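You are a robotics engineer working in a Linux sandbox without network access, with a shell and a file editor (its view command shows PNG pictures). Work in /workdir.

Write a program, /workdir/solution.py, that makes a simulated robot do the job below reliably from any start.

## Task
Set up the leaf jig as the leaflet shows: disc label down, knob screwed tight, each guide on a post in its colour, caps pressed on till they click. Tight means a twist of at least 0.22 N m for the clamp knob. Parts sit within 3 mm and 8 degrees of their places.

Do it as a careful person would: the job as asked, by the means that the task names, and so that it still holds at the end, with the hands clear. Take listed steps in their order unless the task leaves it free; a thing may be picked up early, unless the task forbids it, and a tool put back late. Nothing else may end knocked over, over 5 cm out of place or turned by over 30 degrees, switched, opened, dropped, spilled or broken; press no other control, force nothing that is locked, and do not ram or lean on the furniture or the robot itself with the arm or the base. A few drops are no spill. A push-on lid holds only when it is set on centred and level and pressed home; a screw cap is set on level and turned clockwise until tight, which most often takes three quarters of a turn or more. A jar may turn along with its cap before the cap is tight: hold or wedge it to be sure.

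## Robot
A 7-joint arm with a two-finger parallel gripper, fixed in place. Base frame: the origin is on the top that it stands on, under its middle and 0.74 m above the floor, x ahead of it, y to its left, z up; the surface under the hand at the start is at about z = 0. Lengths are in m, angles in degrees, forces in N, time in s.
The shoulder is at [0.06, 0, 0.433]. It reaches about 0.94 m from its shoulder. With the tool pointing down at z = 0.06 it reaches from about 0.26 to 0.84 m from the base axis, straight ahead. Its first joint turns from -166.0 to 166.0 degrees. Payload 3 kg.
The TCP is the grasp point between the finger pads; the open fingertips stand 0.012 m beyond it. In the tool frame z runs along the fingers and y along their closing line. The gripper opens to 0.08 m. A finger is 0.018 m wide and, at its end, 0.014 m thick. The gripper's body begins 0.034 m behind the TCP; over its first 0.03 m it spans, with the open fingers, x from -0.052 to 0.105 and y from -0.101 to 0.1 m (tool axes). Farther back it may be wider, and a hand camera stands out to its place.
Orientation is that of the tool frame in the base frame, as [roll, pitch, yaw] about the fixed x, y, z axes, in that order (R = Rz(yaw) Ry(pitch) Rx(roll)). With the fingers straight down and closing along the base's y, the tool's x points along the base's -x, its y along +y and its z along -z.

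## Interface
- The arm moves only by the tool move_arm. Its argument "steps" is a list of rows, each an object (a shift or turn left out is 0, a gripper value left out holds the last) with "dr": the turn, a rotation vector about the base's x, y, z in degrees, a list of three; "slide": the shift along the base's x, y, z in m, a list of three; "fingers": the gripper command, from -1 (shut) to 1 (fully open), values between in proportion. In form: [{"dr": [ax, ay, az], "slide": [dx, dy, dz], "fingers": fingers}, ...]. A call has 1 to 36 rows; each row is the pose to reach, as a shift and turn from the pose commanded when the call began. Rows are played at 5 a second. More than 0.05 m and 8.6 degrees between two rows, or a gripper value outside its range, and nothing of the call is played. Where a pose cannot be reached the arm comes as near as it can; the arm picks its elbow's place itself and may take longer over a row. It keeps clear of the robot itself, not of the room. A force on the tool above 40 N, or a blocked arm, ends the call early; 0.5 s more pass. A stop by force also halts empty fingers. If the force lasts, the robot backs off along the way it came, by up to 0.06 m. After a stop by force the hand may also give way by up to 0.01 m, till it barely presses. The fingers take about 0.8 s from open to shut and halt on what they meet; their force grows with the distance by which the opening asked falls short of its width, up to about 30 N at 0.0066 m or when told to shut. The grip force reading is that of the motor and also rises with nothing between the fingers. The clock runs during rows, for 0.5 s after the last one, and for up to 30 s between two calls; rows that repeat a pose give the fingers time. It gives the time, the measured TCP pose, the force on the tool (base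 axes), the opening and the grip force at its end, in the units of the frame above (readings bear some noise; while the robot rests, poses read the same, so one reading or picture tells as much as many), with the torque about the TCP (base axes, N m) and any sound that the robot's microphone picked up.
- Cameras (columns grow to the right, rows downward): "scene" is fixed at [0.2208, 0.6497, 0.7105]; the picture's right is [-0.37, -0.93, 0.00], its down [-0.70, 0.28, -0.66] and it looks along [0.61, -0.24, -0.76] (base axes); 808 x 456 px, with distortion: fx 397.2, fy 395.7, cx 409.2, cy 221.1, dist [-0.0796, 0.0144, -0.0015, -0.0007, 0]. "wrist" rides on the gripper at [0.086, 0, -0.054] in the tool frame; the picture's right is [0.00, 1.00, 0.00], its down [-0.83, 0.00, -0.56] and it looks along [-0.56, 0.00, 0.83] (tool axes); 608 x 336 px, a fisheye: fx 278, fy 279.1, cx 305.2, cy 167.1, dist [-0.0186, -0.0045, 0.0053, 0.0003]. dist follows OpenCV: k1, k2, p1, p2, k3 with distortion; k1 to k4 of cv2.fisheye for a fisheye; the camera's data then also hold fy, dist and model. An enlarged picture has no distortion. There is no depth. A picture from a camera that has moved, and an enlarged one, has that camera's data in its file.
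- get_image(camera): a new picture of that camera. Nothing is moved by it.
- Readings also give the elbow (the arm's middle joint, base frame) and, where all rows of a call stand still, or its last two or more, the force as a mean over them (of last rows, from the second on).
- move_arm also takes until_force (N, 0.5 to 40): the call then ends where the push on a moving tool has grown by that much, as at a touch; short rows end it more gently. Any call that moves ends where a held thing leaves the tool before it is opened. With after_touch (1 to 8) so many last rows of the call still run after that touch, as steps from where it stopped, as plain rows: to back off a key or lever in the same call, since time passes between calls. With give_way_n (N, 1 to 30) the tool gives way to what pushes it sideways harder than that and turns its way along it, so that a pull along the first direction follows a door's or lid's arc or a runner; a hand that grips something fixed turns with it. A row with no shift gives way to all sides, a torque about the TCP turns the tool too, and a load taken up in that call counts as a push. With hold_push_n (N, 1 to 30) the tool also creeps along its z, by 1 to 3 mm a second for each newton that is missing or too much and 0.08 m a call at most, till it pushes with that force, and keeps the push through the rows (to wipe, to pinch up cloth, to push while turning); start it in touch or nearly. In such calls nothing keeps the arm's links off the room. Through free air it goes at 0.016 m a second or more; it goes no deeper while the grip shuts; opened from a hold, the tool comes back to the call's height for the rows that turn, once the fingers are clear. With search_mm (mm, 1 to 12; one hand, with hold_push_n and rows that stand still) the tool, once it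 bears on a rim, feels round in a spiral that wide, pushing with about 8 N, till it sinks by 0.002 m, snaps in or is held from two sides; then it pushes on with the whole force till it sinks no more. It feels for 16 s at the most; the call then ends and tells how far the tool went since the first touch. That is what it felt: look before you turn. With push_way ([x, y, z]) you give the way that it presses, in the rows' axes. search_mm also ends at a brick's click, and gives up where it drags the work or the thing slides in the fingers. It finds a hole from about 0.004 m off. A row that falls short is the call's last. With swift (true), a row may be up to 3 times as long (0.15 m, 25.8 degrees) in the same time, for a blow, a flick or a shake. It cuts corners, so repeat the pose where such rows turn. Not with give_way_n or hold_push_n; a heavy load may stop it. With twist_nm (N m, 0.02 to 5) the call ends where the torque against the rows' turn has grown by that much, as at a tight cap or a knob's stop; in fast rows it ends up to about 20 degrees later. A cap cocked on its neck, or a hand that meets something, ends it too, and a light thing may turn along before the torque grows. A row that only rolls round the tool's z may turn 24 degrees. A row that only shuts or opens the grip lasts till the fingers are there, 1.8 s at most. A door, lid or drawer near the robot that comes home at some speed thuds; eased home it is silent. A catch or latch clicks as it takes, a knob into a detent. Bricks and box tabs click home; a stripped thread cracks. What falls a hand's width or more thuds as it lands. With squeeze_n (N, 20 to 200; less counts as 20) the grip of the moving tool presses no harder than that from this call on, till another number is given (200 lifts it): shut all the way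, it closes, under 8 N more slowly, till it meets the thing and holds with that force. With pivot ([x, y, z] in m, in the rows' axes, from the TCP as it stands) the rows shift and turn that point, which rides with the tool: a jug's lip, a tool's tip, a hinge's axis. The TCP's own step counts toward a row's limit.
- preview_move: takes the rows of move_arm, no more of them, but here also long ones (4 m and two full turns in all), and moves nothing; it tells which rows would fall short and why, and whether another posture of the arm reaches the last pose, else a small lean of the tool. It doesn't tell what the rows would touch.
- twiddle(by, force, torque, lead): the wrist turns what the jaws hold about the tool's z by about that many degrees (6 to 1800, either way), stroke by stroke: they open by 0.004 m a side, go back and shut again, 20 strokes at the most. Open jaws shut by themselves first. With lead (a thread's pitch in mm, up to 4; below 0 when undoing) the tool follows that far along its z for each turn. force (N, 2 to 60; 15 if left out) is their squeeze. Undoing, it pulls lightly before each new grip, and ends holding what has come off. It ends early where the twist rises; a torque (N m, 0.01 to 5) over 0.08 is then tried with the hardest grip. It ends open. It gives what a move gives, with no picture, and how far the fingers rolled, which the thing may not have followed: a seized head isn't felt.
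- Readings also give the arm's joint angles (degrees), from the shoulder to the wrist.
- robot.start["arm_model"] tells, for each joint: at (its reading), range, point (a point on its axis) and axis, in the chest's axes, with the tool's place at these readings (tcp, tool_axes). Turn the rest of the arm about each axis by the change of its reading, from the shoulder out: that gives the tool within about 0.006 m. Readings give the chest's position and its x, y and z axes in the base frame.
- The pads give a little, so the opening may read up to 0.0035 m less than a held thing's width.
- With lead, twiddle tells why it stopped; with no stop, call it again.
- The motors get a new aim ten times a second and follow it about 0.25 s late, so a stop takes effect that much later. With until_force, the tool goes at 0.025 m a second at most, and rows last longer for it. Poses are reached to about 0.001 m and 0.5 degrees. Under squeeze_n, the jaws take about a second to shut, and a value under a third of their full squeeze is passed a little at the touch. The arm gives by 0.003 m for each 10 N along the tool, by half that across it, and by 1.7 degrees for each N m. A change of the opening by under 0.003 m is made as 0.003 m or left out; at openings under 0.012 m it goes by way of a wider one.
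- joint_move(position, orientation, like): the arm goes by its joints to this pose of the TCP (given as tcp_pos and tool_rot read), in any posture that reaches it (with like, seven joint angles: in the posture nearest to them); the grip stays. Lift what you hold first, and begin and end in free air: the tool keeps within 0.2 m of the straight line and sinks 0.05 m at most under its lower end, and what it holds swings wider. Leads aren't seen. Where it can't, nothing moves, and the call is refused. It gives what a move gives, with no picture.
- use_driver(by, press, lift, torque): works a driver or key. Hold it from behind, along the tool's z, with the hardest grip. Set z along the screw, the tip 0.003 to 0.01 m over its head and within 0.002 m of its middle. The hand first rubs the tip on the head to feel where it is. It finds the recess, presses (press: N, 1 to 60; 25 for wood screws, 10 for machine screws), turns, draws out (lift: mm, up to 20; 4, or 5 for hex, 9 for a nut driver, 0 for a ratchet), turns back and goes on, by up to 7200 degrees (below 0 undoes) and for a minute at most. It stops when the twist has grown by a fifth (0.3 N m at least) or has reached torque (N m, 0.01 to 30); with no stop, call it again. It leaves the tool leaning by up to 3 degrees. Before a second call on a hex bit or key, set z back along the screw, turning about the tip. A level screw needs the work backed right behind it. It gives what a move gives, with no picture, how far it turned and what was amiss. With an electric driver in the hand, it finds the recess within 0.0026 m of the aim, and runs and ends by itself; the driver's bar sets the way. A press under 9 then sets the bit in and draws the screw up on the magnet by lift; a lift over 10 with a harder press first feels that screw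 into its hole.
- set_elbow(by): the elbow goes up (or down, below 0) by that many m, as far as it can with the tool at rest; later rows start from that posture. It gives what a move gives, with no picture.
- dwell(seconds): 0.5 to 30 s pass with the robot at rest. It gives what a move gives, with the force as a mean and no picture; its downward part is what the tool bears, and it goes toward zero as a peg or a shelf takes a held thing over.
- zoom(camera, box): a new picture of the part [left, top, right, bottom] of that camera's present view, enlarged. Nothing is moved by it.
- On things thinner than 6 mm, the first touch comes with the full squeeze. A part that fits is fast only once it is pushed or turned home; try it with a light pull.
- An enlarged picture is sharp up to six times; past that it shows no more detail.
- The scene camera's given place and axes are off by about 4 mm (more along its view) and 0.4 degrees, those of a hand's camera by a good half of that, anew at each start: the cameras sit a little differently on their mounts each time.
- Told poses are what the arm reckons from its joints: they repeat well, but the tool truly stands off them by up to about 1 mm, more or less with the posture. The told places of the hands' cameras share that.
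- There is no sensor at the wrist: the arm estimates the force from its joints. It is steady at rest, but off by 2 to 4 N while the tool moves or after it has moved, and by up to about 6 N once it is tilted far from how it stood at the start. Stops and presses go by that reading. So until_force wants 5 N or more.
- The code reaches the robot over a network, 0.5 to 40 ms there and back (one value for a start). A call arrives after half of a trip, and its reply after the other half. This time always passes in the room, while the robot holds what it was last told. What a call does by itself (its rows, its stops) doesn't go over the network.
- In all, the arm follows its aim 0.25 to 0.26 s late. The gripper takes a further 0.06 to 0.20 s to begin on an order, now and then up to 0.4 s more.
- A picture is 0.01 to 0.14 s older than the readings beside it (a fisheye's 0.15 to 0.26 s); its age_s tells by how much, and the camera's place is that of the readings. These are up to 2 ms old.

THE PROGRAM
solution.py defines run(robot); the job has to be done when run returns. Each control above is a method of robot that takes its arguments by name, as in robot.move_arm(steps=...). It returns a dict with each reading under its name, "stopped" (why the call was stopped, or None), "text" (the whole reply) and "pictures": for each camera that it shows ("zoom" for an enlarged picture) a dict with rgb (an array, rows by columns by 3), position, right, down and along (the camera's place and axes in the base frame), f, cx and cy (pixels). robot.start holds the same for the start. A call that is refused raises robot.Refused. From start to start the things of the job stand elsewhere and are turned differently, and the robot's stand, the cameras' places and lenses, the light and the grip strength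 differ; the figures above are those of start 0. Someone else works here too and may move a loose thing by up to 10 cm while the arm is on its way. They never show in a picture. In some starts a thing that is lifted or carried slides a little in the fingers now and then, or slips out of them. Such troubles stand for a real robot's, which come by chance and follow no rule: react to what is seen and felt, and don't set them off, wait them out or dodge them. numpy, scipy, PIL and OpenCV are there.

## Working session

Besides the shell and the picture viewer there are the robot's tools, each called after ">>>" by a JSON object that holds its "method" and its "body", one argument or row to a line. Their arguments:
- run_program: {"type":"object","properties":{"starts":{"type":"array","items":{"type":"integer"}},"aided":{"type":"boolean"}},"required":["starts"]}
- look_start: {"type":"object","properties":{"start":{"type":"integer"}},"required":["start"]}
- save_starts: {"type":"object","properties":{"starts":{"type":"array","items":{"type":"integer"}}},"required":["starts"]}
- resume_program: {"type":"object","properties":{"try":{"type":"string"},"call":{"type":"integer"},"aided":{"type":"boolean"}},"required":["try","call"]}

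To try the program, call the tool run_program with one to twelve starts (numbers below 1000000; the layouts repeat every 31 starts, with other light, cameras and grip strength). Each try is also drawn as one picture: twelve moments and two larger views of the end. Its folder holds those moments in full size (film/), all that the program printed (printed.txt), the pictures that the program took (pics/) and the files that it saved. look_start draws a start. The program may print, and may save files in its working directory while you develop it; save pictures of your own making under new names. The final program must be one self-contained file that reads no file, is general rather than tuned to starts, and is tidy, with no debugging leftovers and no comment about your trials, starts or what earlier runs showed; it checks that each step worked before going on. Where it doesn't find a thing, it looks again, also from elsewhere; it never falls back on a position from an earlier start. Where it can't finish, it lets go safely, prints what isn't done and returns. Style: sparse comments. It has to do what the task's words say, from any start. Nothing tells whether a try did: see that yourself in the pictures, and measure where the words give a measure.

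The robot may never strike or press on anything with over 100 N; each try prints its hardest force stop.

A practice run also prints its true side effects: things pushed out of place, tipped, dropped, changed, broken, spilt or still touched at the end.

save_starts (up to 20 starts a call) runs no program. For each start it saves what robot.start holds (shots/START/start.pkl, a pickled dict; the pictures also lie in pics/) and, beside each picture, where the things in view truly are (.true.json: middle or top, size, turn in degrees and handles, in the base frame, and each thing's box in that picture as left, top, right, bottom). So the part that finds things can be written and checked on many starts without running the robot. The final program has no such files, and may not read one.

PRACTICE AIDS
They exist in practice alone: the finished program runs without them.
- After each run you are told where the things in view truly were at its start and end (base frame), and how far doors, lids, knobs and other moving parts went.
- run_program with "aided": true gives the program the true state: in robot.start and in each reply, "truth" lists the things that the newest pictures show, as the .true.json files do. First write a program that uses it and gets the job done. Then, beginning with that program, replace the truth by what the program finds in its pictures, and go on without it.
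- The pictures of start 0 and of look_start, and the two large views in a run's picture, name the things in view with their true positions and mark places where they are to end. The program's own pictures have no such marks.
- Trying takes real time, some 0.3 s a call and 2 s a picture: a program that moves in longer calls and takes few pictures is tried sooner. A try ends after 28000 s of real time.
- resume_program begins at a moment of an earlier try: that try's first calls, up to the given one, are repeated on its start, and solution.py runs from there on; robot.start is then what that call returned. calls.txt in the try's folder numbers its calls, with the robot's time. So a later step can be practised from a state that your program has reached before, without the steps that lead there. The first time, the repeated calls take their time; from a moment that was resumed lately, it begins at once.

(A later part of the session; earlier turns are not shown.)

```bash
cd /workdir && cat src/20_chain.py src/30_sight.py
```

```text
# ---------------------------------------------------------------- the robot's own body

def box_distance(points, low, high):
    return norm(np.maximum(0, np.maximum(low - points, points - high)))


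HAND_POINTS = np.vstack([
    grid([-20, 0, 20], np.linspace(-94, 94, 11), [-34]),
    grid([-20, 20], [-101, 101], [-41, -70, -100]),
    grid([0], [107], [-85, -120]),
    grid([-52], [-16, 16], [-45, -82]),
    grid([-44, 44], [-25, 25], [-108, -150]),
    grid([10, 55], [-92], [-112, -140]),
    grid([94], [-14, 14], [-48]), grid([108], [-14, 14], [-68]), grid([74], [-14, 14], [-62]),
])
STAND = vec(-0.21, -0.135, 0.0), vec(0.152, 0.222, 0.1)
MAST = vec(-0.17, 0.17, 0.0)
BALL = np.vstack([ring(1000, 0, 8), ring(707, -707, 6), -Z])


def finger_points(width):
    one = np.vstack([grid([-8.8, -3, 3, 8.8], [0, 4.8, 9.6, 14.4], [12]), grid([-9, 9], [0, 7, 14.5], [6, 0, -6]),
                     grid([-10, 0, 10], [20], [-14]), grid([-11, 0, 11], [27], [-23])]) + width / 2 * Y
    return np.vstack([one, one * vec(1, -1, 1)])


def carry(p, R, points):
    """Tool points as they stand at each of many tool poses."""
    return p[:, None] + points @ R.transpose(0, 2, 1)


class Chain:
    """Kinematics of the arm, for many postures at once. Joint angles are in degrees."""

    def __init__(self, start):
        model = start["arm_model"]
        chest = Pose(vec(*start["chest position"]), np.array(start["chest axes"]).T)
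        self.at = np.array(model["at"])
        self.low, self.high = np.array(model["range"]).T
        self.points = chest @ np.array(model["point"])
        self.axes = unit(np.array(model["axis"]) @ chest.R.T)
        self.tool = chest @ Pose(vec(*model["tcp"]), Rotation.from_matrix(np.array(model["tool_axes"]).T).as_matrix())
        self.shoulder = self.points[0]

    def forward(self, q):
        q = np.atleast_2d(q)
        R, t = np.tile(np.eye(3), (len(q), 1, 1)), np.zeros((len(q), 3))
        points, axes = np.empty((2, len(q), 7, 3))
        for j in range(7):
            axes[:, j], points[:, j] = R @ self.axes[j], R @ self.points[j] + t
            S = Rotation.from_rotvec(axes[:, j] * (q[:, j] - self.at[j])[:, None], degrees=True).as_matrix()
            R, t = S @ R, np.einsum("nij,nj->ni", S, t - points[:, j]) + points[:, j]
        return R @ self.tool.p + t, R @ self.tool.R, points, axes

    def descend(self, q, p, R, rounds, settle=0.0):
        """Damped Newton steps to the tool poses p, R. Gives the postures and whether each got there."""
        q = q.copy()
        for k in range(rounds + 1):
            at, axes_now, points, axes = self.forward(q)
            error = np.hstack([p - at, 0.2 * Rotation.from_matrix(R @ axes_now.transpose(0, 2, 1)).as_rotvec()])
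            if k == rounds:
                return q, norm(error) < 0.5 * MM
            J = np.concatenate([np.cross(axes, at[:, None] - points), 0.2 * axes], axis=2)
            J[(q <= self.low + 1) | (q >= self.high - 1)] *= 0.1
            damping = 1e-5 + 0.05 * norm(error) ** 2
            inverse = J @ np.linalg.inv(J.transpose(0, 2, 1) @ J + damping[:, None, None] * np.eye(6))
            drift = -self.awkwardness(q)[1] * settle * (k < rounds - 6)
            step = np.einsum("nij,nj->ni", inverse, error - np.einsum("nij,ni->nj", J, drift)) + drift
            step = np.degrees(step)
            q = np.clip(q + step / np.maximum(1, np.abs(step).max(1) / 25)[:, None], self.low + 1, self.high - 1)

    def awkwardness(self, q):
        """A cost for a swung elbow, a twisted forearm and joints near their stops, and its gradient."""
        weights = vec(0, 0, 1, 0, 0.25, 0, 0)
        over = np.radians(np.maximum(0, q - self.high + 25) + np.minimum(0, q - self.low - 25))
        a = np.radians(q)
        return (weights * a ** 2 + 6 * over ** 2).sum(-1), 2 * weights * a + 12 * over

    def spheres(self, q):
        """Centres and radii of balls that cover the forearm and the wrist."""
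        p, R, points, axes = self.forward(q)
        elbow, wrist, head, side = points[:, 3], points[:, 5], p - 0.21 * R[:, :, 2], axes[:, 5]
        back = -axes[:, 4] * np.sign(self.axes[4] @ (self.points[5] - self.points[3]))
        centres = [elbow, wrist + 0.3 * back, wrist + 0.2 * back + 0.03 * side, wrist + 0.1 * back + 0.07 * side,
                   wrist + 0.07 * side, wrist, head, head + 0.06 * R[:, :, 2]]
        return np.stack(centres, 1), vec(0.09, 0.07, 0.06, 0.045, 0.06, 0.055, 0.055, 0.046)

    def clearance(self, q):
        """The least gap from the arm to the table, and from arm and hand to the robot's stand, column and mast."""
        p, R, points, _ = self.forward(q)
        centres, radii = self.spheres(q)
        body = np.concatenate([centres, carry(p, R, HAND_POINTS)], axis=1)
        reach = np.concatenate([radii, np.zeros(len(HAND_POINTS))])
        column = box_distance(body, flat(self.shoulder), self.shoulder) - 0.075
        gaps = np.minimum.reduce([column, box_distance(body, *STAND), norm(flat(body - MAST)) - 0.06]) - reach
        return np.minimum(gaps.min(1), (centres[:, :, 2] - radii).min(1) - 0.03)

    def solve(self, poses):
        """The best posture for each tool pose and its cost, which is infinite where there is none."""
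        p, R = np.array([t.p for t in poses]), np.array([t.R for t in poses])
        away = p - 0.2 * R[:, :, 2] - self.shoulder
        bearing = np.degrees(np.arctan2(away[:, 1], away[:, 0]))
        starts = [(0, 0, 35), (-25, 70, 50), (25, -70, 50), (0, 140, 50), (0, -140, 50)]
        q = np.array([[b + swing_by, 35, -swing_by, 110, twist, bend, 0] for swing_by, twist, bend in starts
                      for b in bearing])
        p, R = np.tile(p, (len(starts), 1)), np.tile(R, (len(starts), 1, 1))
        _, now, _, axes = self.forward(q)
        roll = np.arctan2((np.cross(now[:, :, 0], R[:, :, 0]) * axes[:, 6]).sum(1), (now[:, :, 0] * R[:, :, 0]).sum(1))
        middle = (self.low[6] + self.high[6]) / 2
        q[:, 6] = (np.degrees(roll) - middle + 180) % 360 - 180 + middle
        q, reached = self.descend(np.clip(q, self.low + 5, self.high - 5), p, R, 36, 0.1)
        gap = self.clearance(q)
        cost = self.awkwardness(q)[0] + np.maximum(0, 1 - gap / 0.04) ** 2 + np.maximum(0, 50 - q[:, 3]) ** 2 / 400
        cost = np.where(reached & (gap > 0.006), cost, np.inf).reshape(len(starts), -1)
        return q.reshape(len(starts), -1, 7)[cost.argmin(0), np.arange(len(poses))], cost.min(0)


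# ---------------------------------------------------------------- pictures

class Eye:
    """What all pictures of the wrist camera share: its place on the hand and its colour cast."""

    def __init__(self, start):
        picture = start["pictures"]["wrist"]
        axes = Rotation.from_matrix(np.column_stack([picture[k] for k in ("right", "down", "along")])).as_matrix()
        self.mount = tool_pose(start).inverse @ Pose(vec(*picture["position"]), axes)
        self.cast = vec(0, 0)

    def balance(self, views):
        """Takes the colour cast from the green table top."""
        hues = np.vstack([chroma(view.smooth).reshape(-1, 2) for view in views])
        green = (hues[:, 0] < -0.09) & (norm(hues - TABLE_HUE) < 0.2)
        if green.any():
            self.cast = np.median(hues[green], axis=0) - TABLE_HUE


TABLE_HUE = vec(-0.18, -0.16)
LEAD_LEVEL = 17 * MM


def chroma(rgb):
    return np.log((rgb[..., ::2] + 4) / (rgb[..., 1:2] + 4))


def disk(radius):
    size = 2 * max(0, round(radius)) + 1
    return cv2.getStructuringElement(cv2.MORPH_ELLIPSE, (size, size))


def morph(mask, operation, radius):
    return cv2.morphologyEx(mask.astype(np.uint8), operation, disk(radius)) > 0


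class View:
    """One picture, with the pose of the hand that took it and what that hand hid."""

    def __init__(self, picture, eye, hand, carried):
        self.rgb, self.eye, self.hand, self.carried = np.asarray(picture["rgb"]), eye, hand, carried
        self.size = np.array(self.rgb.shape[1::-1])
        self.focal = vec(picture["f"], picture.get("fy", picture["f"]))
        self.middle = vec(picture["cx"], picture["cy"])
        self.bend = np.append(1, picture["dist"])[::-1] if picture.get("model") == "fisheye" else None

    @property
    def camera(self):
        return self.hand @ self.eye.mount

    @property
    def smooth(self):
        return cv2.GaussianBlur(self.rgb.astype(np.float32), (0, 0), np.clip(self.focal[0] / 700, 0.7, 2))

    def radius(self, theta):
        return np.tan(theta) if self.bend is None else theta * np.polyval(self.bend, theta ** 2)

    def project(self, local):
        aside = np.maximum(norm(local[..., :2]), 1e-9)
        theta = np.minimum(np.arctan2(aside, local[..., 2]), 1.5)
        return self.middle + self.focal * local[..., :2] * (self.radius(theta) / aside)[..., None]

    def pixels(self, points):
        return self.project(self.camera.inverse @ points)

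    def rays(self, pixels):
        offset, thetas = (pixels - self.middle) / self.focal, np.linspace(0, 1.45, 3000)
        theta = np.interp(norm(offset), self.radius(thetas), thetas)[..., None]
        return np.concatenate([unit(offset) * np.sin(theta), np.cos(theta)], axis=-1) @ self.camera.R.T

    def scale(self, point):
        """Pixels to a metre at that point."""
        return self.focal[0] / norm(point - self.camera.p)

    def inside(self, pixels, margin=0):
        return ((pixels >= margin) & (pixels <= self.size - 1 - margin)).all(-1)

    def sample(self, image, points, outside=0):
        pixels = self.pixels(points)
        u, v = np.moveaxis(np.clip(pixels.round().astype(int), 0, self.size - 1), -1, 0)
        return np.where(self.inside(pixels), image[v, u], outside)

    def silhouette(self, scene, grow=4):
        columns, rows = -(-self.size // 3)
        pixels = np.dstack(np.meshgrid(np.arange(columns), np.arange(rows))).reshape(-1, 2) * 3.0 + 1
        hit = first_hit(scene, self.camera.p, self.rays(pixels))[1].reshape(rows, columns) >= 0
        return morph(hit.repeat(3, 0).repeat(3, 1)[:self.size[1], :self.size[0]], cv2.MORPH_DILATE, grow)

    @cached_property
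    def open(self):
        """The pixels that show the room."""
        shown = ~self.silhouette(self.carried, self.focal[0] / 45)
        if self.bend is not None:
            shown &= norm(np.dstack(np.meshgrid(*map(np.arange, self.size))) - self.middle) < self.size[0] / 2 - 6
        return shown

    @cached_property
    def masks(self):
        rgb = self.smooth
        u, v = np.moveaxis(chroma(rgb) - self.eye.cast.astype(np.float32), -1, 0)
        green = (u < -0.095) & (u > -0.45) & (np.abs(v + 0.16) < 0.2)
        wood = (u > 0.14) & (u < 0.5) & (v < -0.22) & (v > -0.7) & (v < -0.8 * u)
        lit = np.where(wood, rgb[..., 1] / 1.25, rgb[..., 1])[(green | wood) & self.open]
        light = rgb.max(-1) / (np.median(lit) if len(lit) else 80)
        green &= light > 0.12
        neutral = np.hypot(u - 0.04, v + 0.07) < 0.16
        masks = {"green": green, "wood": wood & (light > 0.62), "white": neutral & (light > 0.9),
                 "red": (u > 0.6) & (u + v > 0.45), "blue": (v - u > 0.7) & (v > 0.25), "bluish": v - u > 0.1,
                 "brass": (v < -0.75) & (u > 0.1) & (u + v < -0.3),
                 "black": (light < 0.66) & (np.hypot(u - 0.06, v + 0.1) < 0.3) & ~green}
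        return {paint: mask & self.open for paint, mask in masks.items()}

    @cached_property
    def floor(self):
        """Per pixel the height of the bare table or board that it shows, infinite where it shows anything else."""
        seam = self.focal[0] / 200
        bare = morph(self.masks["green"] | self.masks["wood"], cv2.MORPH_CLOSE, seam)
        _, labels, stats, _ = cv2.connectedComponentsWithStats(morph(bare, cv2.MORPH_OPEN, seam).astype(np.uint8))
        bare &= (labels > 0) & (stats[labels, cv2.CC_STAT_AREA] > 1500)
        table = morph(self.masks["green"], cv2.MORPH_OPEN, seam)
        return np.where(bare, np.where(table, 0, BOARD), np.inf).astype(np.float32)

    def shows_bare(self, place, half):
        """Whether there is only table or board to be seen within half (mm) of a place."""
        spread = np.linspace(-half, half, 9)
        return np.isfinite(self.sample(self.floor, flat(place) + grid(spread, spread, [BOARD / MM]), np.inf)).all()

    def blobs(self, kind, fixed):
        """Where blobs of a kind's paints lie that the fixed things don't explain, and how much each looks the part."""
        mask = np.any([self.masks[paint] for paint in kind.paints], axis=0)
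        alike_fixed = [([solid for solid in shape if solid.paint in kind.paints], pose) for shape, pose in fixed]
        mask = morph(morph(mask, cv2.MORPH_OPEN, 1), cv2.MORPH_CLOSE, 1) & ~self.silhouette(alike_fixed, 3)
        ground = np.maximum(np.isfinite(self.floor), 0.4 * self.silhouette(fixed, 0))
        _, labels, stats, _ = cv2.connectedComponentsWithStats(mask.astype(np.uint8))
        depth = cv2.distanceTransform(mask.astype(np.uint8), cv2.DIST_L2, 3)
        for k in np.flatnonzero(stats[1:, cv2.CC_STAT_AREA] > 20) + 1:
            blob = labels == k
            ray = self.rays(np.average(np.argwhere(blob)[:, ::-1], axis=0, weights=depth[blob] ** 2))
            if ray[2] > -0.45:
                continue
            place = self.camera.p + ray * (LEAD_LEVEL - self.camera.p[2]) / ray[2]
            usual = kind.area * (self.scale(place) * MM) ** 2
            around = morph(blob, cv2.MORPH_DILATE, 6) & ~morph(blob, cv2.MORPH_DILATE, 3)
            likeness = (np.exp(-2 * np.log(blob.sum() / usual) ** 2) * ground[around].mean() ** 1.5
                        * min(1, 14 * depth[blob].max() ** 2 / usual))
            if likeness > 0.03:
                yield place, likeness * -ray[2]


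# ---------------------------------------------------------------- fitting shapes to pictures

TINTS = {
    "red": lambda r, g, b: 2 * (r - g) / (r + g + b + 20),
    "blue": lambda r, g, b: 2 * (b - r) / (r + g + b + 20),
    "brass": lambda r, g, b: 2 * (r - b) / (r + g + b + 20),
    "beige": lambda r, g, b: 6 * (r - b) / (r + g + b + 20),
    "black": lambda r, g, b: -np.log(np.maximum(np.maximum(r, g), b) + 8),
    "hole": lambda r, g, b: -np.log(r + g + b + 8),
    "white": lambda r, g, b: np.log(np.minimum(np.minimum(r, g), b) + 8),
}
Sighting = namedtuple("Sighting", "view camera shape pose others")
Fit = namedtuple("Fit", "pose score support", defaults=[0])


def visible_outline(shape, pose, others, eye):
    """The parts of a shape's outline that stand against another paint and that nothing hides."""
    spacing = max(solid.radius for solid in shape) / 25
    pieces = [(*solid.contour(pose.inverse @ eye, spacing), k) for k, solid in enumerate(shape) if solid.paint in TINTS]
    points, along, outward = (np.vstack([piece[k] for piece in pieces]) for k in range(3))
    owner = np.concatenate([np.full(len(piece[0]), piece[3]) for piece in pieces])
    scene = [(shape, pose), *others]
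    paints = np.array([solid.paint for solids, _ in scene for solid in solids] + ["none"])
    rays = pose @ (points + vec(-0.2, 0.4, 1)[:, None, None] * MM * outward) - eye
    ranges, met = (a.reshape(3, -1) for a in first_hit(scene, eye, rays.reshape(-1, 3)))
    clear = (paints[met[1:]] != paints[owner]) & ((1 - ranges[1:]) * norm(rays[1:]) < 3 * MM)
    keep = (met[0] == owner) & clear.all(0)
    return points[keep], along[keep], outward[keep], paints[owner[keep]]


class Edges:
    """The edges of a picture that lie within reach (mm) of a shape's outline."""

    def __init__(self, sighting, reach):
        view, camera, shape, pose, others = sighting
        points, along, outward, paints = visible_outline(shape, pose, others, camera.p)
        local = camera.inverse @ pose
        at = view.project(local @ points)
        along, outward = (view.project(local @ (points + 0.1 * MM * way)) - at for way in (along, outward))
        normal = unit(along[:, ::-1] * vec(1, -1))
        scale = 10 * dot(outward, normal)
        normal, scale = normal * np.sign(scale)[:, None], np.abs(scale)
        keep = view.inside(at, 5)
        self.points, self.normal, self.scale, paints, at, along = (
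            a[keep] for a in (points, normal, scale, paints, at, unit(along)))
        self.found, self.sharp = at, np.zeros(len(at), bool)
        if len(at):
            self.search(view.rgb.astype(np.float32), along, paints, np.maximum(0.7, reach * self.scale / 14))

    def search(self, rgb, along, paints, step):
        offsets = np.arange(-19, 20)
        spots = self.found[:, None] + (self.normal * step[:, None])[:, None] * offsets[:, None]
        profile = np.mean([cv2.remap(rgb, (spots + side * along[:, None]).astype(np.float32), None, cv2.INTER_LINEAR,
                                     borderMode=cv2.BORDER_REPLICATE) for side in (-2, -1, 0, 1, 2)], axis=0)
        tint = np.empty(profile.shape[:2])
        for paint in set(paints):
            tint[paints == paint] = TINTS[paint](*np.moveaxis(profile[paints == paint], -1, 0))
        drop, offsets = tint[:, :-6] - tint[:, 6:], offsets[3:-3]
        best = (drop * (1 - 0.6 * (offsets / 16) ** 2)).argmax(1)
        self.sharp = drop[np.arange(len(best)), best] > 0.11
        slope = norm(profile[:, 2:-4] - profile[:, 4:-2])
        peak = np.where(np.abs(offsets - offsets[best, None]) <= 3, slope, 0).argmax(1)
        weight = np.where(np.abs(offsets - offsets[peak, None]) <= 2, slope, 0) ** 2 + 1e-12
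        self.found = self.found + self.normal * (step * (weight @ offsets) / weight.sum(1))[:, None]

    def misses(self, sighting):
        at = sighting.view.project((sighting.camera.inverse @ sighting.pose) @ self.points)
        return dot(at - self.found, self.normal) / self.scale


def refine(sightings, slack, reaches):
    """Finds the x, of about the size of slack, that lays the outlines of sightings(x) on the pictures' edges.

    Also gives the share of the outlines that then lies on edges, and by how many points that outweighs the rest.
    """
    x, slack = np.zeros(len(slack)), vec(*slack)
    for reach in reaches:
        edges = [Edges(sighting, reach) for sighting in sightings(x)]

        def misses(x):
            return np.concatenate([e.misses(sighting) for e, sighting in zip(edges, sightings(x))])

        miss = misses(x)
        J = np.column_stack([(misses(x + 0.01 * way) - miss) / 0.01 for way in np.eye(len(x))])
        trust = np.concatenate([e.sharp * 25 / max(len(e.sharp), 60) for e in edges])
        step, spread = np.zeros(len(x)), max(0.15, reach / 6)
        for width in (4, 2, 1, 1, 1):
            weighted = J.T * trust / ((width * spread) ** 2 + (miss + J @ step) ** 2)
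            step = np.linalg.solve(weighted @ J + np.diag(slack ** -2), -weighted @ miss - x / slack ** 2)
        x = x + step
    errors = [np.where(e.sharp, np.abs(e.misses(sighting)) / np.maximum(0.4, 1.2 / e.scale), np.inf)
              for e, sighting in zip(edges, sightings(x))]
    share = np.mean([(error < 1).sum() / max(len(error), 12) for error in errors])
    return x, share, (2 * np.exp(-np.concatenate(errors) ** 2) - 1).sum()


def fit(shape, pose, views, slack, reaches, others=(), axes=np.eye(3)):
    """Refines a pose that may be off by slack: three shifts in mm and three turns in degrees along axes."""
    middle, cameras = pose @ corners(shape).mean(0), [view.camera for view in views]
    sway = [0.5] * (3 * len(views)) if len(views) > 1 else []

    def sightings(x):
        moved, offsets = pose.nudged(x, middle, axes), x[6:].reshape(-1, 3) if sway else [0]
        return [Sighting(view, camera.shifted(offset * MM), shape, moved, [*others, *view.carried])
                for view, camera, offset in zip(views, cameras, offsets)]

    x, *merits = refine(sightings, [*slack, *sway], reaches)
    return Fit(pose.nudged(x, middle, axes), *merits)


def blob_planes(view, paints, near):
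    """The normals of planes through the camera that touch the blob of these paints nearest to a point."""
    scale = view.scale(near)
    mask = np.any([view.masks[paint] for paint in paints], axis=0)
    mask = morph(morph(mask, cv2.MORPH_CLOSE, 0.7 * MM * scale), cv2.MORPH_OPEN, 1.5 * MM * scale)
    contours = cv2.findContours(mask.astype(np.uint8), cv2.RETR_EXTERNAL, cv2.CHAIN_APPROX_NONE)[0]
    depths = [(cv2.pointPolygonTest(c, view.pixels(near).tolist(), True), k) for k, c in enumerate(contours)
              if cv2.contourArea(c) > (10 * MM * scale) ** 2]
    if not depths or max(depths)[0] < -0.025 * scale:
        return None
    rays = view.rays(contours[max(depths)[1]][:, 0].astype(float))
    axis = unit(rays.mean(0))
    ways = turn(axis, np.arange(0, 360, 15)) @ unit(np.cross(axis, view.camera.R[:, 0]))
    return unit(ways - ((rays / (rays @ axis)[:, None]) @ ways.T).max(0)[:, None] * axis)


ALL_TURNS = Rotation.random(5000, random_state=1).as_matrix().astype(np.float32)


def guesses(kind, views, near):
    """Poses in which the part's hull would touch the rims of its blobs in two views."""
    points, seen = corners(kind.shape), []
    for view in views:
        normals = blob_planes(view, kind.paints, near)
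        if normals is not None:
            reach = np.column_stack([(n @ ALL_TURNS @ points.T).max(1) for n in normals])
            seen.append((normals, normals @ view.camera.p - reach))
    found = []
    for a, b in combinations(seen, 2):
        normals, wanted = np.vstack([a[0], b[0]]), np.hstack([a[1], b[1]])
        places = wanted @ np.linalg.pinv(normals).T
        miss = np.abs(places @ normals.T - wanted).mean(1)
        for _ in range(4):
            k = miss.argmin()
            found.append((miss[k], Pose(places[k], Rotation.from_matrix(ALL_TURNS[k]).as_matrix())))
            miss[alike(kind, ALL_TURNS, ALL_TURNS[k], 40)] = np.inf
    poses = []
    for miss, pose in sorted(found, key=lambda item: item[0]):
        if miss < 3 * MM and not any(alike(kind, pose.R, p.R, 20) and norm(pose.p - p.p) < 6 * MM for p in poses):
            poses.append(pose)
    return poses[:6]


def alike(kind, A, B, degrees):
    return (angle(A[..., 2], B[:, 2]) < degrees) & (kind.is_round | (angle(A[..., 0], B[:, 0]) < degrees))


def recognise(kind, views, near, others):
    """The pose near a point in which a part of this kind best explains the views."""
    fits = [fit(kind.shape, pose, views, [10] * 3 + [25] * 3, (6, 4, 2.5, 1.5, 1, 0.7), others)
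            for pose in guesses(kind, views, near)]
    fits = [f for f in fits if -6 * MM < (f.pose @ corners(kind.shape))[:, 2].min() < 0.055]
    return max(fits, key=lambda f: f.support, default=Fit(None, 0.0))


def scan(view, probes, yaws, step=4 * MM):
    """The standing pose in which probes (paint, weight, points) best match one picture."""
    pad = int(max(norm(flat(points)).max() for _, _, points in probes) / step) + 2
    count = round(0.9 / step) + 2 * pad
    low = flat(view.camera.p) - flat(vec(1, 1, 1)) * step * count / 2
    cells = low + step * np.dstack([*np.indices((count, count)), np.zeros((count, count))])

    @lru_cache(None)
    def layer(paint, z):
        mask = cv2.dilate(view.masks[paint].astype(np.float32), disk(paint == "bluish"))
        return cv2.GaussianBlur(view.sample(mask, cells + z * Z).astype(np.float32), (0, 0), 0.7)

    best = Fit(None, -np.inf)
    for yaw in yaws:
        total = np.zeros((count - 2 * pad,) * 2, np.float32)
        for paint, weight, points in probes:
            for x, y, z in points @ turn(Z, yaw).T:
                i, j = pad + round(x / step), pad + round(y / step)
                total += weight / len(points) * layer(paint, round(z, 3))[i:i + len(total), j:j + len(total)]
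        if total.max() > best.score:
            i, j = np.unravel_index(total.argmax(), total.shape)
            best = Fit(standing(cells[i + pad, j + pad], yaw), total.max())
    return best


JIG_PROBES = [("red", 0.25, grid([-77, 77], [0], [28, 34])), ("blue", 0.25, grid([0], [-77, 77], [28, 34])),
              ("white", 0.5, np.vstack([grid([-68, 68], [-25, 0, 25], [12]) @ turn(Z, a) for a in (45, -45)])),
              ("white", -0.5, np.vstack([grid([-86, 86], [-50, 0, 50], [12]) @ turn(Z, a) for a in (45, -45)]))]


def label_ring(radius, sides):
    points = IN_RACK @ ring(radius, 0, sides)
    return points[points[:, 2] > 40 * MM]


DISC_PROBES = [("bluish", 0.35, label_ring(56.4, 16)), ("white", 0.4, label_ring(49, 12)),
               ("wood", 0.25, grid([6, 25], [-40, 0, 40], [22])), ("bluish", -0.35, label_ring(47, 12)),
               ("white", -0.15, label_ring(68, 12))]
LEAFLET_PROBES = [("white", 0.5, np.vstack([grid([92], np.linspace(-195, 195, 14), [12]),
                                            grid([75], [-195, 195], [60]), grid([53], [-195, 195], [120])])),
                  ("green", 0.25, grid([112], np.linspace(-195, 195, 14), [0])),
                  ("white", -0.25, grid([112], np.linspace(-195, 195, 14), [0])),
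                  ("green", 0.25, grid([90], [-226, 226], [0])), ("white", -0.25, grid([90], [-226, 226], [0]))]


# ---------------------------------------------------------------- free space

class Relief:
    """For each cell of a map, the height up to which something may stand there."""

    LEVELS = vec(0, 4, 8, 12, 16, 20, 25, 31, 38, 46, 55, 65, 78, 92, 110, 130, 155, 180, 210, 240) * MM

    def __init__(self, middle, half, step):
        count = round(2 * half / step) + 1
        self.low, self.step = flat(middle - half), step
        self.cells = self.low + step * np.dstack([*np.indices((count, count)), np.zeros((count, count))])
        self.height = np.full((count, count), TALL, np.float32)
        self.grown = {}

    def carve(self, view):
        """What a sight line to the bare floor passes through is free."""
        height, near = self.height.copy(), self.distance(view.camera.p) < 2 * view.camera.p[2]
        for z in self.LEVELS[self.LEVELS < view.camera.p[2]]:
            todo = near & (height > z + 1e-6)
            free = view.sample(view.floor, self.cells[todo] + z * Z, np.inf) <= z + 1e-6
            height[todo] = np.where(free, z, height[todo])
        self.set(height)

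    def distance(self, point):
        return norm(self.cells - flat(point))

    def set(self, height):
        self.height, self.grown = height.astype(np.float32), {}

    def surface(self, scene):
        """The height of a scene's upper side in each cell, NaN where it has none."""
        top, eye = np.full(self.height.shape, np.nan), flat(scene[0][1].p) + 20 * Z
        near = self.distance(eye) < max(norm(flat(pose @ corners(shape) - eye)).max() for shape, pose in scene)
        ranges = first_hit(scene, eye, self.cells[near] - eye)[0]
        top[near] = np.where(np.isfinite(ranges), eye[2] * (1 - ranges), np.nan)
        return top

    def stamp(self, scene):
        top = self.surface(scene)
        self.set(np.where(np.isnan(top), self.height, top))

    def index(self, points):
        index = np.clip(np.rint((points - self.low)[..., :2] / self.step).astype(int), 0, len(self.height) - 1)
        return index[..., 0], index[..., 1]

    def holds(self, points):
        index = (points - self.low)[..., :2] / self.step
        return ((index >= 0) & (index <= len(self.height) - 1)).all(-1)

    def gap(self, points, margin):
        """How high each point is above all that stands within margin of it."""
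        if margin not in self.grown:
            self.grown[margin] = cv2.dilate(self.height, disk(margin / self.step))
        return points[..., 2] - self.grown[margin][self.index(points)]
```

```bash
cd /workdir && cat src/40_arm.py src/50_room.py src/60_grasp.py
```

```text
# ---------------------------------------------------------------- the arm

Held = namedtuple("Held", "kind pose width")


class Arm:
    """Moves and pictures, with track kept of the commanded pose and of the part in the hand."""

    def __init__(self, robot):
        self.robot, self.eye, self.held = robot, Eye(robot.start), None
        self.note(robot.start)

    def note(self, reply, goal=None):
        """Takes in a reply and tells whether the tool got to the goal."""
        self.reply, self.pose, self.width = reply, tool_pose(reply), reply["width"]
        self.joints = vec(*reply["joint angles"])
        arrived = (goal is not None and not reply["stopped"] and norm(goal.p - self.pose.p) < 1.5 * MM
                   and norm(goal.turn_to(self.pose)) < 1.5)
        self.aim = goal if arrived else self.pose
        return arrived

    def line(self, goal, step=0.03, **options):
        shift, spin = goal.p - self.aim.p, self.aim.turn_to(goal)
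        count = int(min(35, max(norm(shift) / step, norm(spin) / 6) + 1))
        shares = [*np.arange(1, count + 1) / count, 1]
        rows = [{"slide": (shift * share).tolist(), "dr": (spin * share).tolist()} for share in shares]
        return self.note(self.robot.move_arm(steps=rows, **options), goal)

    def expect(self, goal):
        if self.reply["stopped"] or norm(goal.p - self.pose.p) > 5 * MM or norm(goal.turn_to(self.pose)) > 4:
            raise Trouble(f"the arm didn't get there ({self.reply['stopped'] or 'it fell short'})")

    def go(self, goal, step=0.03):
        if norm(goal.p - self.aim.p) > 0.1 * MM or norm(goal.turn_to(self.aim)) > 0.1:
            if not self.line(goal, step) and not self.reply["stopped"]:
                self.line(goal, step)
            self.expect(goal)

    def feel(self, goal):
        """Goes slowly, and stops at a touch."""
        return self.line(goal, 4 * MM, until_force=7)

    def rise(self, by, step=0.015):
        self.go(self.aim.shifted(by * Z), step)

    def jump(self, goal, posture):
        orientation = Rotation.from_matrix(goal.R).as_euler("xyz", degrees=True)
        self.note(self.robot.joint_move(position=goal.p.tolist(), orientation=orientation.tolist(),
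                                        like=posture.tolist()), goal)
        self.expect(goal)

    def reaches(self, goal):
        rows = [{"slide": (goal.p - self.aim.p).tolist(), "dr": self.aim.turn_to(goal).tolist()}]
        return not self.robot.preview_move(steps=rows).get("would fall short")

    def fingers(self, *widths):
        rows = [{"fingers": float(np.clip(width / 0.04 - 1, -1, 1))} for width in widths]
        self.note(self.robot.move_arm(steps=rows), self.aim)

    def press(self, force, **options):
        """Pushes straight down, and tells whether something clicked."""
        self.note(self.robot.move_arm(steps=[{}] * 3, hold_push_n=force, push_way=[0, 0, -1], **options))
        return self.clicked

    @property
    def clicked(self):
        return any(sound in str(self.reply.get("heard")) for sound in ("snap", "click"))

    @property
    def lost_hold(self):
        return self.held is not None and abs(self.width - self.held.width) > min(6 * MM, self.held.width / 2)

    @property
    def load(self):
        return norm(vec(*self.reply["ft_force"]))

    @property
    def carried(self):
        hand = [(hand_shape(round(self.width / MM)), self.pose)]
        return hand + [(self.held.kind.shape, self.pose @ self.held.pose)] if self.held else hand

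    @property
    def outline(self):
        """Points on the hand and on what it holds, in the tool's frame."""
        load = [self.held.pose @ corners(self.held.kind.shape)[::3]] if self.held else []
        return np.vstack([HAND_POINTS, finger_points(self.width), *load])

    def rest(self):
        self.note(self.robot.dwell(seconds=0.5), self.aim)

    def wide(self):
        self.rest()
        return View(self.robot.get_image(camera="wrist")["pictures"]["wrist"], self.eye, self.pose, self.carried)

    def zoom(self, point, half):
        lens = View(self.robot.start["pictures"]["wrist"], self.eye, self.pose, [])
        reach = int(min(half * lens.scale(point), lens.size[1] / 2 - 1))
        middle = np.clip(lens.pixels(point), reach, lens.size - reach).astype(int)
        self.rest()
        reply = self.robot.zoom(camera="wrist", box=[*(middle - reach).tolist(), *(middle + reach).tolist()])
        return View(reply["pictures"]["zoom"], self.eye, self.pose, self.carried)


# ---------------------------------------------------------------- the room

OVERHEAD, ASLANT, LOW = -34, 0, 18
HOVER = 45 * MM


def hover(plan):
    return plan.pose.shifted(-HOVER * plan.way)


def poses_of(poses):
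    return np.array([pose.p for pose in poses]), np.array([pose.R for pose in poses])


class Room:
    """What is known of the table, and the ways in which the arm gets about over it and looks at it."""

    LEVELS = (0.1, 0.12, 0.145, 0.18, 0.22, 0.28, 0.34, 0.42)

    def __init__(self, arm, chain):
        self.arm, self.chain, self.random = arm, chain, np.random.default_rng(0)
        self.carved, self.relief = (Relief(vec(0.35, 0.3, 0), 0.75, 5 * MM) for _ in range(2))
        self.table = self.jig = self.rack = self.leaflet = None
        self.disc_in_rack = False
        self.seated, self.doubts, self.leads = [], [], {kind.name: [] for kind in LOOSE_KINDS}

    @property
    def fixed(self):
        return [(JIG, self.jig)] + [(seat.kind.shape, self.jig @ seat.pose) for seat in self.seated]

    def known_scenes(self):
        scenes = [self.fixed] if self.jig else []
        scenes += [[(LEAFLET, self.leaflet)]] if self.leaflet else []
        scenes += [[(RACK, self.rack)]] if self.rack else []
        return scenes + [[(LABEL, self.rack @ IN_RACK)]] if self.disc_in_rack else scenes

    def redraw(self):
        """Beyond the table's edges there is air near the robot, and farther out there may be a wall."""
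        height = np.where(morph(self.table, cv2.MORPH_DILATE, 11), self.carved.height, 1)
        height[~morph(self.table, cv2.MORPH_ERODE, 2) & (self.carved.distance(0 * X) < 0.66)] = 0
        self.relief.set(np.where(box_distance(self.relief.cells, *STAND) == 0, STAND[1][2], height))
        for scene in self.known_scenes():
            self.relief.stamp(scene)

    def headroom(self, points, p, R, margin):
        return self.relief.gap(carry(p, R, points), margin).min(1)

    def arm_headroom(self, postures):
        centres, radii = self.chain.spheres(postures)
        return self.relief.gap(centres[:, :, None] + radii[:, None, None] * BALL, 0.02).min((1, 2))

    def postures(self, poses):
        """A posture for each tool pose, and a cost that also counts the room and the way there."""
        postures, cost = self.chain.solve(poses)
        gap = self.arm_headroom(postures)
        cost += np.abs(postures - self.arm.joints).mean(1) / 150 + np.maximum(0, 1 - gap / 0.03)
        return postures, np.where(gap > 0.005, cost, np.inf)

    def easiest(self, plans):
        """The plan that costs least when the arm's posture is counted too, and that posture at its hover."""
        plans, best = sorted(plans, key=lambda plan: plan.cost), (np.inf, None, None)
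        while plans and plans[0].cost + 1 < best[0]:
            batch, plans = plans[:40], plans[40:]
            postures, cost = self.postures([plan.pose for plan in batch])
            postures, reached = self.chain.descend(postures, *poses_of([hover(plan) for plan in batch]), 10)
            cost = np.where(reached & (self.chain.clearance(postures) > 0.01), cost, np.inf) + [p.cost for p in batch]
            best = min(best, (cost.min(), batch[cost.argmin()], postures[cost.argmin()]), key=lambda item: item[0])
        return best[1:]

    def routes(self, goal, posture):
        """Ways up, across by the joints and down again, the low and direct ones first."""
        chain, detours = self.chain, np.vstack([0.05 * Z, 0.12 * towards(np.arange(0, 360, 60))])
        ends, stops, rising = [self.arm.aim, goal], np.array([self.arm.joints, posture]), np.ones(2, bool)
        least = np.minimum(0.02, chain.clearance(stops) - 2 * MM)
        for level in self.LEVELS:
            lifted = [end.shifted(max(0, level - end.p[2]) * Z) for end in ends]
            raised, reached = chain.descend(stops, *poses_of(lifted), 12)
            rising &= reached & (chain.clearance(raised) > least)
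            ends = [up if rises else end for end, up, rises in zip(ends, lifted, rising)]
            stops = np.where(rising[:, None], raised, stops)
            yield level, ends, stops
            for between in (stops.mean(0), *stops):
                vias = np.tile(between, (len(detours), 1))
                p, R = chain.forward(vias)[:2]
                vias, reached = chain.descend(vias, p + detours + max(0, level - p[0, 2]) * Z, R, 12)
                yield from ((level, ends, [stops[0], via, stops[1]]) for via in vias[reached])

    def leeway(self, stops):
        path, outline = np.linspace(stops[:-1], stops[1:], 40).reshape(-1, 7), self.arm.outline
        p, R = self.chain.forward(path)[:2]
        return min(self.headroom(outline, p, R, 0.02).min(), self.arm_headroom(path).min(),
                   carry(p, R, outline)[..., 2].min() - 0.045, self.chain.clearance(path).min() + 0.01)

    def try_travel(self, goal, posture):
        """Goes by a route that is both clear and low; stays and says so if there is none."""
        arm, best, route = self.arm, -np.inf, None
        for level, ends, stops in self.routes(goal, posture):
            price = level * (0.12 if arm.held else 0.03) + len(stops) * 2 * MM
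            if 0.02 - price > best:
                gap = self.leeway(stops)
                if gap > 0 and min(gap, 0.02) - price > best:
                    best, route = min(gap, 0.02) - price, (ends, stops)
            elif len(stops) == 2:
                break
        if route is None:
            return False
        ends, stops = route
        path = np.vstack([np.linspace(a, b, 2 + int(np.abs(b - a).max() / 90))[1:] for a, b in zip(stops, stops[1:])])
        arm.go(ends[0])
        for p, R, via in zip(*self.chain.forward(path)[:2], path[:-1]):
            arm.jump(Pose(p, R), via)
        arm.jump(ends[1], path[-1])
        arm.go(goal)
        return True

    def travel(self, goal, posture):
        if not self.try_travel(goal, posture):
            raise Trouble("there is no clear way")

    def visit(self, point, leans, facing=None):
        """Takes the camera to one viewpoint on a point for each lean, from sides that differ."""
        mount, yaws = self.arm.eye.mount, np.arange(0, 360, 30) + self.random.uniform(0, 30)
        options = np.array(list(product(yaws, set(leans), (0.25, 0.33, 0.42))))
        R = tool_down(options[:, 0], options[:, 1])
        ways = -R @ mount.R[:, 2]
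        p = point + ways * options[:, 2:] - R @ mount.p
        poses, sight = [Pose(*pair) for pair in zip(p, R)], point + ways[:, None] * np.linspace(0.035, 0.2, 24)[:, None]
        postures, cost = self.postures(poses)
        cost += 4 * options[:, 2] + (self.relief.gap(sight, 0) < 0).sum(1)
        cost[(self.headroom(self.arm.outline, p, R, 0.03) < 0.03) | (p[:, 2] < 0.15)] = np.inf
        if facing is not None:
            cost[ways @ facing < 0.3] = np.inf
        for lean in leans:
            wish = cost + 4 * (options[:, 1] != lean)
            best = next((k for k in np.argsort(wish)[:5]
                         if np.isfinite(wish[k]) and self.try_travel(poses[k], postures[k])), None)
            if best is None:
                raise Trouble("there is no room to look")
            yield
            cost += 5 * np.maximum(0, 1 - angle(ways, ways[best]) / 65) ** 2

    def survey(self):
        """Pictures of the whole table, taken from above all that may stand on it."""
        arm, views, level, self.doubts = self.arm, [], 0.34, []
        arm.go(arm.aim.shifted(max(0, level - arm.aim.p[2]) * Z))
        bearings = np.arange(-30, 101, 26) + (0 if self.table is None else self.random.uniform(-10, 10))
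        for side in (-1, 1):
            poses = [Pose(flat(self.chain.shoulder) + 0.43 * towards(bearing) + level * Z,
                          tool_down(bearing + 105 * side, -12)) for bearing in bearings[::-side]]
            for pose, posture, cost in zip(poses, *self.chain.solve(poses)):
                if np.isfinite(cost) and self.try_travel(pose, posture):
                    views.append(arm.wide())
        arm.eye.balance(views)
        self.carved.set(np.full(self.carved.height.shape, TALL))
        for view in views:
            self.carved.carve(view)
        green = np.argwhere(morph(self.carved.height == 0, cv2.MORPH_OPEN, 4))[:, ::-1].astype(np.int32)
        if len(green) < 100:
            raise Trouble("the table wasn't seen")
        self.table = cv2.fillConvexPoly(np.zeros(self.carved.height.shape, np.uint8), cv2.convexHull(green), 1) > 0
        self.redraw()
        return views

    def on_table(self, point, margin=0.0):
        return self.table[self.relief.index(point + margin * towards(np.arange(0, 360, 45)))].all()

    def gather_leads(self, view):
        for kind in LOOSE_KINDS:
            self.leads[kind.name] = [lead for lead in self.leads[kind.name] if not view.shows_bare(lead[0], 14)]
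            self.leads[kind.name] += [lead for lead in view.blobs(kind, self.fixed) if self.on_table(lead[0])]

    def glance(self):
        view = self.arm.wide()
        self.carved.carve(view)
        self.gather_leads(view)
        self.redraw()
        return view

    def forget(self, point, radius):
        """Gives up what was known of the free space near a point, for new views to carve it."""
        near = self.carved.distance(point) < radius
        self.carved.set(np.where(near, np.maximum(self.carved.height, 0.055), self.carved.height))

    def best_lead(self, kind):
        """The likeliest place of a loose part of that kind, or None."""
        if not self.leads[kind.name]:
            return None
        places, likeness = (np.array(column) for column in zip(*self.leads[kind.name]))
        votes = likeness * np.minimum((norm(places[:, None] - places) < 0.018).sum(1), 3)
        for name, place in self.doubts:
            votes[(name == kind.name) & (norm(flat(places - place)) < 0.025)] *= 0.1
        return places[votes.argmax()] if votes.max() > 0.08 else None

    def lead_near(self, kind, point):
        """The likeliest place of such a part within a hand's width of a point, else that point."""
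        near = [(likeness - 15 * norm(place - point), k) for k, (place, likeness) in enumerate(self.leads[kind.name])]
        return self.leads[kind.name][max(near)[1]][0] if near and max(near)[0] > -0.2 else point

    def suspect(self, kind, place):
        self.leads[kind.name].append((vec(*place[:2], LEAD_LEVEL), 4))

    def drop_leads(self, point):
        for name, leads in self.leads.items():
            self.leads[name] = [lead for lead in leads if norm(flat(lead[0] - point)) > 0.035]

    def find_leaflet(self, views):
        guess = max((scan(view, LEAFLET_PROBES, range(0, 360, 4), 8 * MM) for view in views), key=lambda f: f.score)
        front = guess.pose @ (0.09 * X)
        near = sorted(views, key=lambda view: angle(view.camera.R[:, 2], front - view.camera.p))[:4]
        found = fit(LEAFLET, guess.pose, near, [15, 15, 0.1, 0.01, 0.01, 5], (16, 10, 6, 3))
        self.leaflet = found.pose if guess.score > 0.7 else None
        self.redraw()

    def hunches(self, views, probes, yaws):
        """Up to three places on the table that match the probes, with the view that showed each."""
        found = []
        for guess, view in sorted(((scan(view, probes, yaws), view) for view in views), key=lambda g: -g[0].score):
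            if self.on_table(guess.pose.p) and all(norm(guess.pose.p - pose.p) > 0.04 for pose, _ in found):
                found.append((guess.pose, view))
        return found[:3]

    def find_jig(self, views):
        """Finds the jig, and by it the camera's true place on the hand."""
        eye = self.arm.eye
        for pose, _ in self.hunches(views, JIG_PROBES, range(0, 180, 6)):
            middle, mount = pose.p + 0.025 * Z, eye.mount
            close = [self.arm.zoom(middle, 0.12) for _ in self.visit(middle, [OVERHEAD] + [ASLANT] * 4 + [LOW])]
            pose = fit(JIG, pose, close, [10, 10, 0.01, 0.01, 0.01, 10], (10, 6, 4)).pose

            def sightings(x):
                return [Sighting(view, view.hand @ mount.nudged(x, mount.p), JIG, pose.nudged(x[6:], pose.p),
                                 view.carried) for view in close]

            x, score, _ = refine(sightings, [2, 2, 2, 0.3, 0.3, 0.3, 5, 5, 0.3, 0.01, 0.01, 3], (6, 4, 2, 1, 0.7))
            if score > 0.5:
                eye.mount, self.jig = mount.nudged(x, mount.p), pose.nudged(x[6:], pose.p)
                return self.redraw()
        raise Trouble("the jig wasn't found")

    def follow_jig(self, views):
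        """Lays the jig on new views, and gives how far it turns out to have moved."""
        def refit(pose):
            return fit(JIG, pose, views, [5, 5, 0.01, 0.01, 0.01, 4], (7, 4, 2, 1, 0.7), self.fixed[1:])

        found = refit(self.jig)
        if found.score < 0.5:
            yaw = heading(self.jig.R[:, 0])
            found = refit(scan(self.arm.wide(), JIG_PROBES, yaw + np.arange(-88, 90, 4)).pose)
        if found.score < 0.5:
            raise Trouble("the jig is out of sight")
        moved = norm(found.pose @ (POST_RADIUS * X) - self.jig @ (POST_RADIUS * X))
        self.jig = found.pose
        self.redraw()
        return moved

    def fit_rack(self, pose, views):
        found = fit(LABEL, pose @ IN_RACK, views, [6, 8, 1.5, 0.01, 2, 8], (10, 6, 3, 2, 1), [(RACK, pose)], pose.R)
        return Fit(found.pose @ IN_RACK.inverse, found.score)

    def find_disc(self, views):
        """Finds the disc in its rack, with x out of the label."""
        for pose, view in self.hunches(views, DISC_PROBES, range(0, 360, 8)):
            if (view.camera.p - pose.p) @ pose.R[:, 0] < 0:
                pose = pose.turned(turn(Z, 180), pose.p)
            middle = pose @ IN_RACK.p
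            close = []
            for _ in self.visit(middle, [ASLANT, LOW, ASLANT], pose.R[:, 0]):
                self.glance()
                close.append(self.arm.zoom(middle, 0.09))
            found = self.fit_rack(pose, close)
            if found.score > 0.5:
                self.rack, self.disc_in_rack = found.pose, True
                return self.redraw()
        raise Trouble("the disc wasn't found in its rack")

    def free_spots(self, near):
        """Places on the bare table with room all round, the best first."""
        room = ndimage.distance_transform_edt(self.table & (self.relief.height == 0)) * self.relief.step
        cost = (np.maximum(0, 0.11 - room) * 12 + self.relief.distance(near)
                + 3 * np.abs(self.relief.distance(self.chain.shoulder) - 0.5))
        cost, spots = np.where(room > 0.05, cost, np.inf), []
        while len(spots) < 4 and np.isfinite(cost.min()):
            spots.append(self.relief.cells.reshape(-1, 3)[cost.argmin()])
            cost[self.relief.distance(spots[-1]) < 0.06] = np.inf
        return spots


# ---------------------------------------------------------------- grasps

Grasp = namedtuple("Grasp", "pose way width opening in_hand cost")
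Drag = namedtuple("Drag", "pose way shift cost")
LEANS = np.arange(-45, 28, 4)


def slant(in_hand):
    """The angle between a held part's axis and the fingers."""
    return angle(in_hand.R[:, 2], -Z)


def landing_tilts(in_hand):
    """How far from upright a held part is at each lean that the hand can take on the table."""
    return angle(tool_down(0, LEANS) @ in_hand.R[:, 2], Z)


def fits_seat(in_hand):
    return slant(in_hand) < 8


def grasp_frames(kind, pose):
    """For each grip and lean: the tool's axes if the pads lay flat on the part, its true axes, and the way in."""
    for grip in kind.grips:
        across = pose.R @ grip.across
        roll = 90 - angle(across, Z)
        if abs(roll) > 42:
            continue
        down = unit(across * across[2] - Z)
        upright = np.column_stack([np.cross(across, down), across, down])
        axis = -pose.R[:, 2] @ upright
        for ease in [0] + [np.clip(roll, -12, 12)] * int(abs(roll) > 6):
            eased = upright @ turn(X, ease)
            for lean in [np.degrees(np.arctan2(-axis[0], axis[2])), *np.arange(-45, 31, 7.5)]:
                if abs(lean) < 50:
                    yield grip, upright @ turn(Y, -lean), eased @ turn(Y, -lean), eased[:, 2], abs(ease), abs(lean)


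def surroundings(kind, pose, views, room):
    """A fine map of what stands round a part, without the part itself."""
    local = Relief(pose.p, 0.06, MM)
    for view in views:
        local.carve(view)
    floor = 0 if (pose @ corners(kind.shape))[:, 2].min() < BOARD / 2 else BOARD
    eyes = [pose.p + 20 * Z, min((view.camera.p for view in views), key=lambda eye: angle(eye - pose.p, Z))]
    hidden = [first_hit([(kind.shape, pose)], eye, (local.cells + floor * Z - eye).reshape(-1, 3))[1] for eye in eyes]
    own = morph((np.max(hidden, axis=0) >= 0).reshape(local.height.shape), cv2.MORPH_DILATE, 2.5)
    coarse = -room.relief.gap(local.cells, 0)
    height = np.where(local.height < TALL, local.height, coarse)
    local.set(np.where(own, np.minimum(height, floor), height))
    for scene in room.known_scenes():
        local.stamp(scene)
    return local


def gaps(points, local, room, margin):
    return np.where(local.holds(points), local.gap(points, margin), room.relief.gap(points, margin))


def crowding(points, local, room, margins):
    """A cost for each set of points by the widest (side, top) margin that it keeps, infinite if it keeps none."""
    cost = np.zeros(len(points))
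    for (side, top), price in zip(margins, (np.inf, 1.0, 0.3)):
        live = np.isfinite(cost)
        cost[live] += np.where(gaps(points[live], local, room, side * MM).min(1) < top * MM, price, 0)
    return cost


def plan_grasps(kind, pose, local, room):
    """The clear grasps on a part, with a cost mostly for the regrasps that each would leave."""
    if kind.is_round and angle(pose.R[:, 2], Z) % 178 > 2:
        level = unit(np.cross(Z, pose.R[:, 2]))
        pose = Pose(pose.p, np.column_stack([level, np.cross(pose.R[:, 2], level), pose.R[:, 2]]))
    grasps = []
    variants = np.array(list(product(kind.depths, (0, -3.5, 3.5, -6, 6), (7, 4, 2.5)))) * MM
    offsets = variants[:, 1:2] * X - variants[:, :1] * Z
    habit = np.array([sum(c) for c in product(kind.depths.values(), (0, 0.7, 0.7, 1.8, 1.8), (0, 0.3, 0.9))])
    for grip, flush, R, way, ease, lean in grasp_frames(kind, pose):
        middle, openings = pose @ grip.middle, grip.width + 2 * variants[:, 2]
        p = middle + offsets @ R.T
        shut, hand = (p[:, None] + points @ R.T for points in (finger_points(grip.width + MM), HAND_POINTS))
        tips = shut + np.sign(finger_points(MM)[:, 1:2]) * R[:, 1] * variants[:, None, 2:]
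        cost = (habit + ease / 12 + (lean / 45) ** 2 + crowding(shut, local, room, [(0, 0.5)])
                + crowding(np.hstack([tips, tips - 0.015 * way]), local, room, [(1, 0.8), (3, 1.2), (5, 1.5)])
                + crowding(np.hstack([hand, hand - HOVER * way]), local, room, [(8, 3), (15, 6), (25, 10)]))
        if not kind.is_round:
            on_part = pose.inverse @ np.hstack([tips, middle + (np.hstack([shut, hand]) - middle) @ R @ flush.T])
            cost[((on_part[..., 0] > 10.4 * MM) & (on_part[..., 2] < 2.2 * MM)).any(1)] = np.inf
        k = cost.argmin()
        if np.isfinite(cost[k]):
            in_hand = Pose(middle + flush @ offsets[k], flush).inverse @ pose
            regrasps = np.interp(landing_tilts(in_hand).min(), (0, 15, 30, 55, 105, 125, 180),
                                 (1, 1.03, 1.3, 2, 2.05, 2.6, 3))
            cost[k] += slant(in_hand) / 8 if fits_seat(in_hand) else 5 * regrasps
            grasps.append(Grasp(Pose(p[k], R), way, grip.width, openings[k], in_hand, cost[k]))
    return grasps


def plan_drags(kind, pose, local, room):
    """Ways to set the shut fingers on a part and slide it along, with a cost for how hemmed in it would end."""
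    body, above = pose @ corners(kind.shape), pose @ kind.grips[0].middle + 0.1 * Z
    top = above - first_hit([(kind.shape, pose)], above, -Z[None])[0] * Z
    shifts = (vec(25, 45, 70)[:, None, None] * MM * towards(np.arange(0, 360, 20))).reshape(-1, 1, 3)

    def swept(points):
        return np.hstack([points + share * shifts for share in np.linspace(0, 1, 9)])

    ends = flat(top + shifts[:, 0])
    open_hand = np.vstack([finger_points(kind.grips[0].width + 0.012), HAND_POINTS])
    blocked = [np.isinf(crowding(flat(top) + (body[:, 2].min() + 0.015) * Z + open_hand @ R.T + shifts, local, room,
                                 [(4, 0.5)])) for R in tool_down(np.arange(0, 360, 15))]
    ground = -gaps(flat(body) + shifts, local, room, 0)
    steady = np.abs(ground - body[:, 2].min()).max(1) < BOARD / 2
    cost = (4 * np.mean(blocked, axis=0) + crowding(swept(body), local, room, [(0, -2.5)]) + 6 * norm(shifts[:, 0])
            + 25 * np.maximum(0, np.abs(norm(ends - flat(room.chain.shoulder)) - 0.5) - 0.2)
            + 1.5 * ~steady + [0 if room.on_table(end, 0.04) else np.inf for end in ends])
    drags = []
    for yaw, lean in product(range(0, 360, 20), (0, -15, 15, -30, 30, -45)):
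        R = tool_down(yaw, lean)
        p = top - R @ vec(-8.8 * np.sign(lean), 0, 12) * MM
        total = (cost + abs(lean) / 45 + crowding(swept(p + finger_points(0) @ R.T), local, room, [(1, 0), (3, 1)])
                 + crowding(swept(p + HAND_POINTS @ R.T), local, room, [(8, 3), (15, 6), (25, 10)]))
        if np.isfinite(total.min()):
            drags.append(Drag(Pose(p, R), -Z, shifts[total.argmin(), 0], total.min()))
    return drags
```

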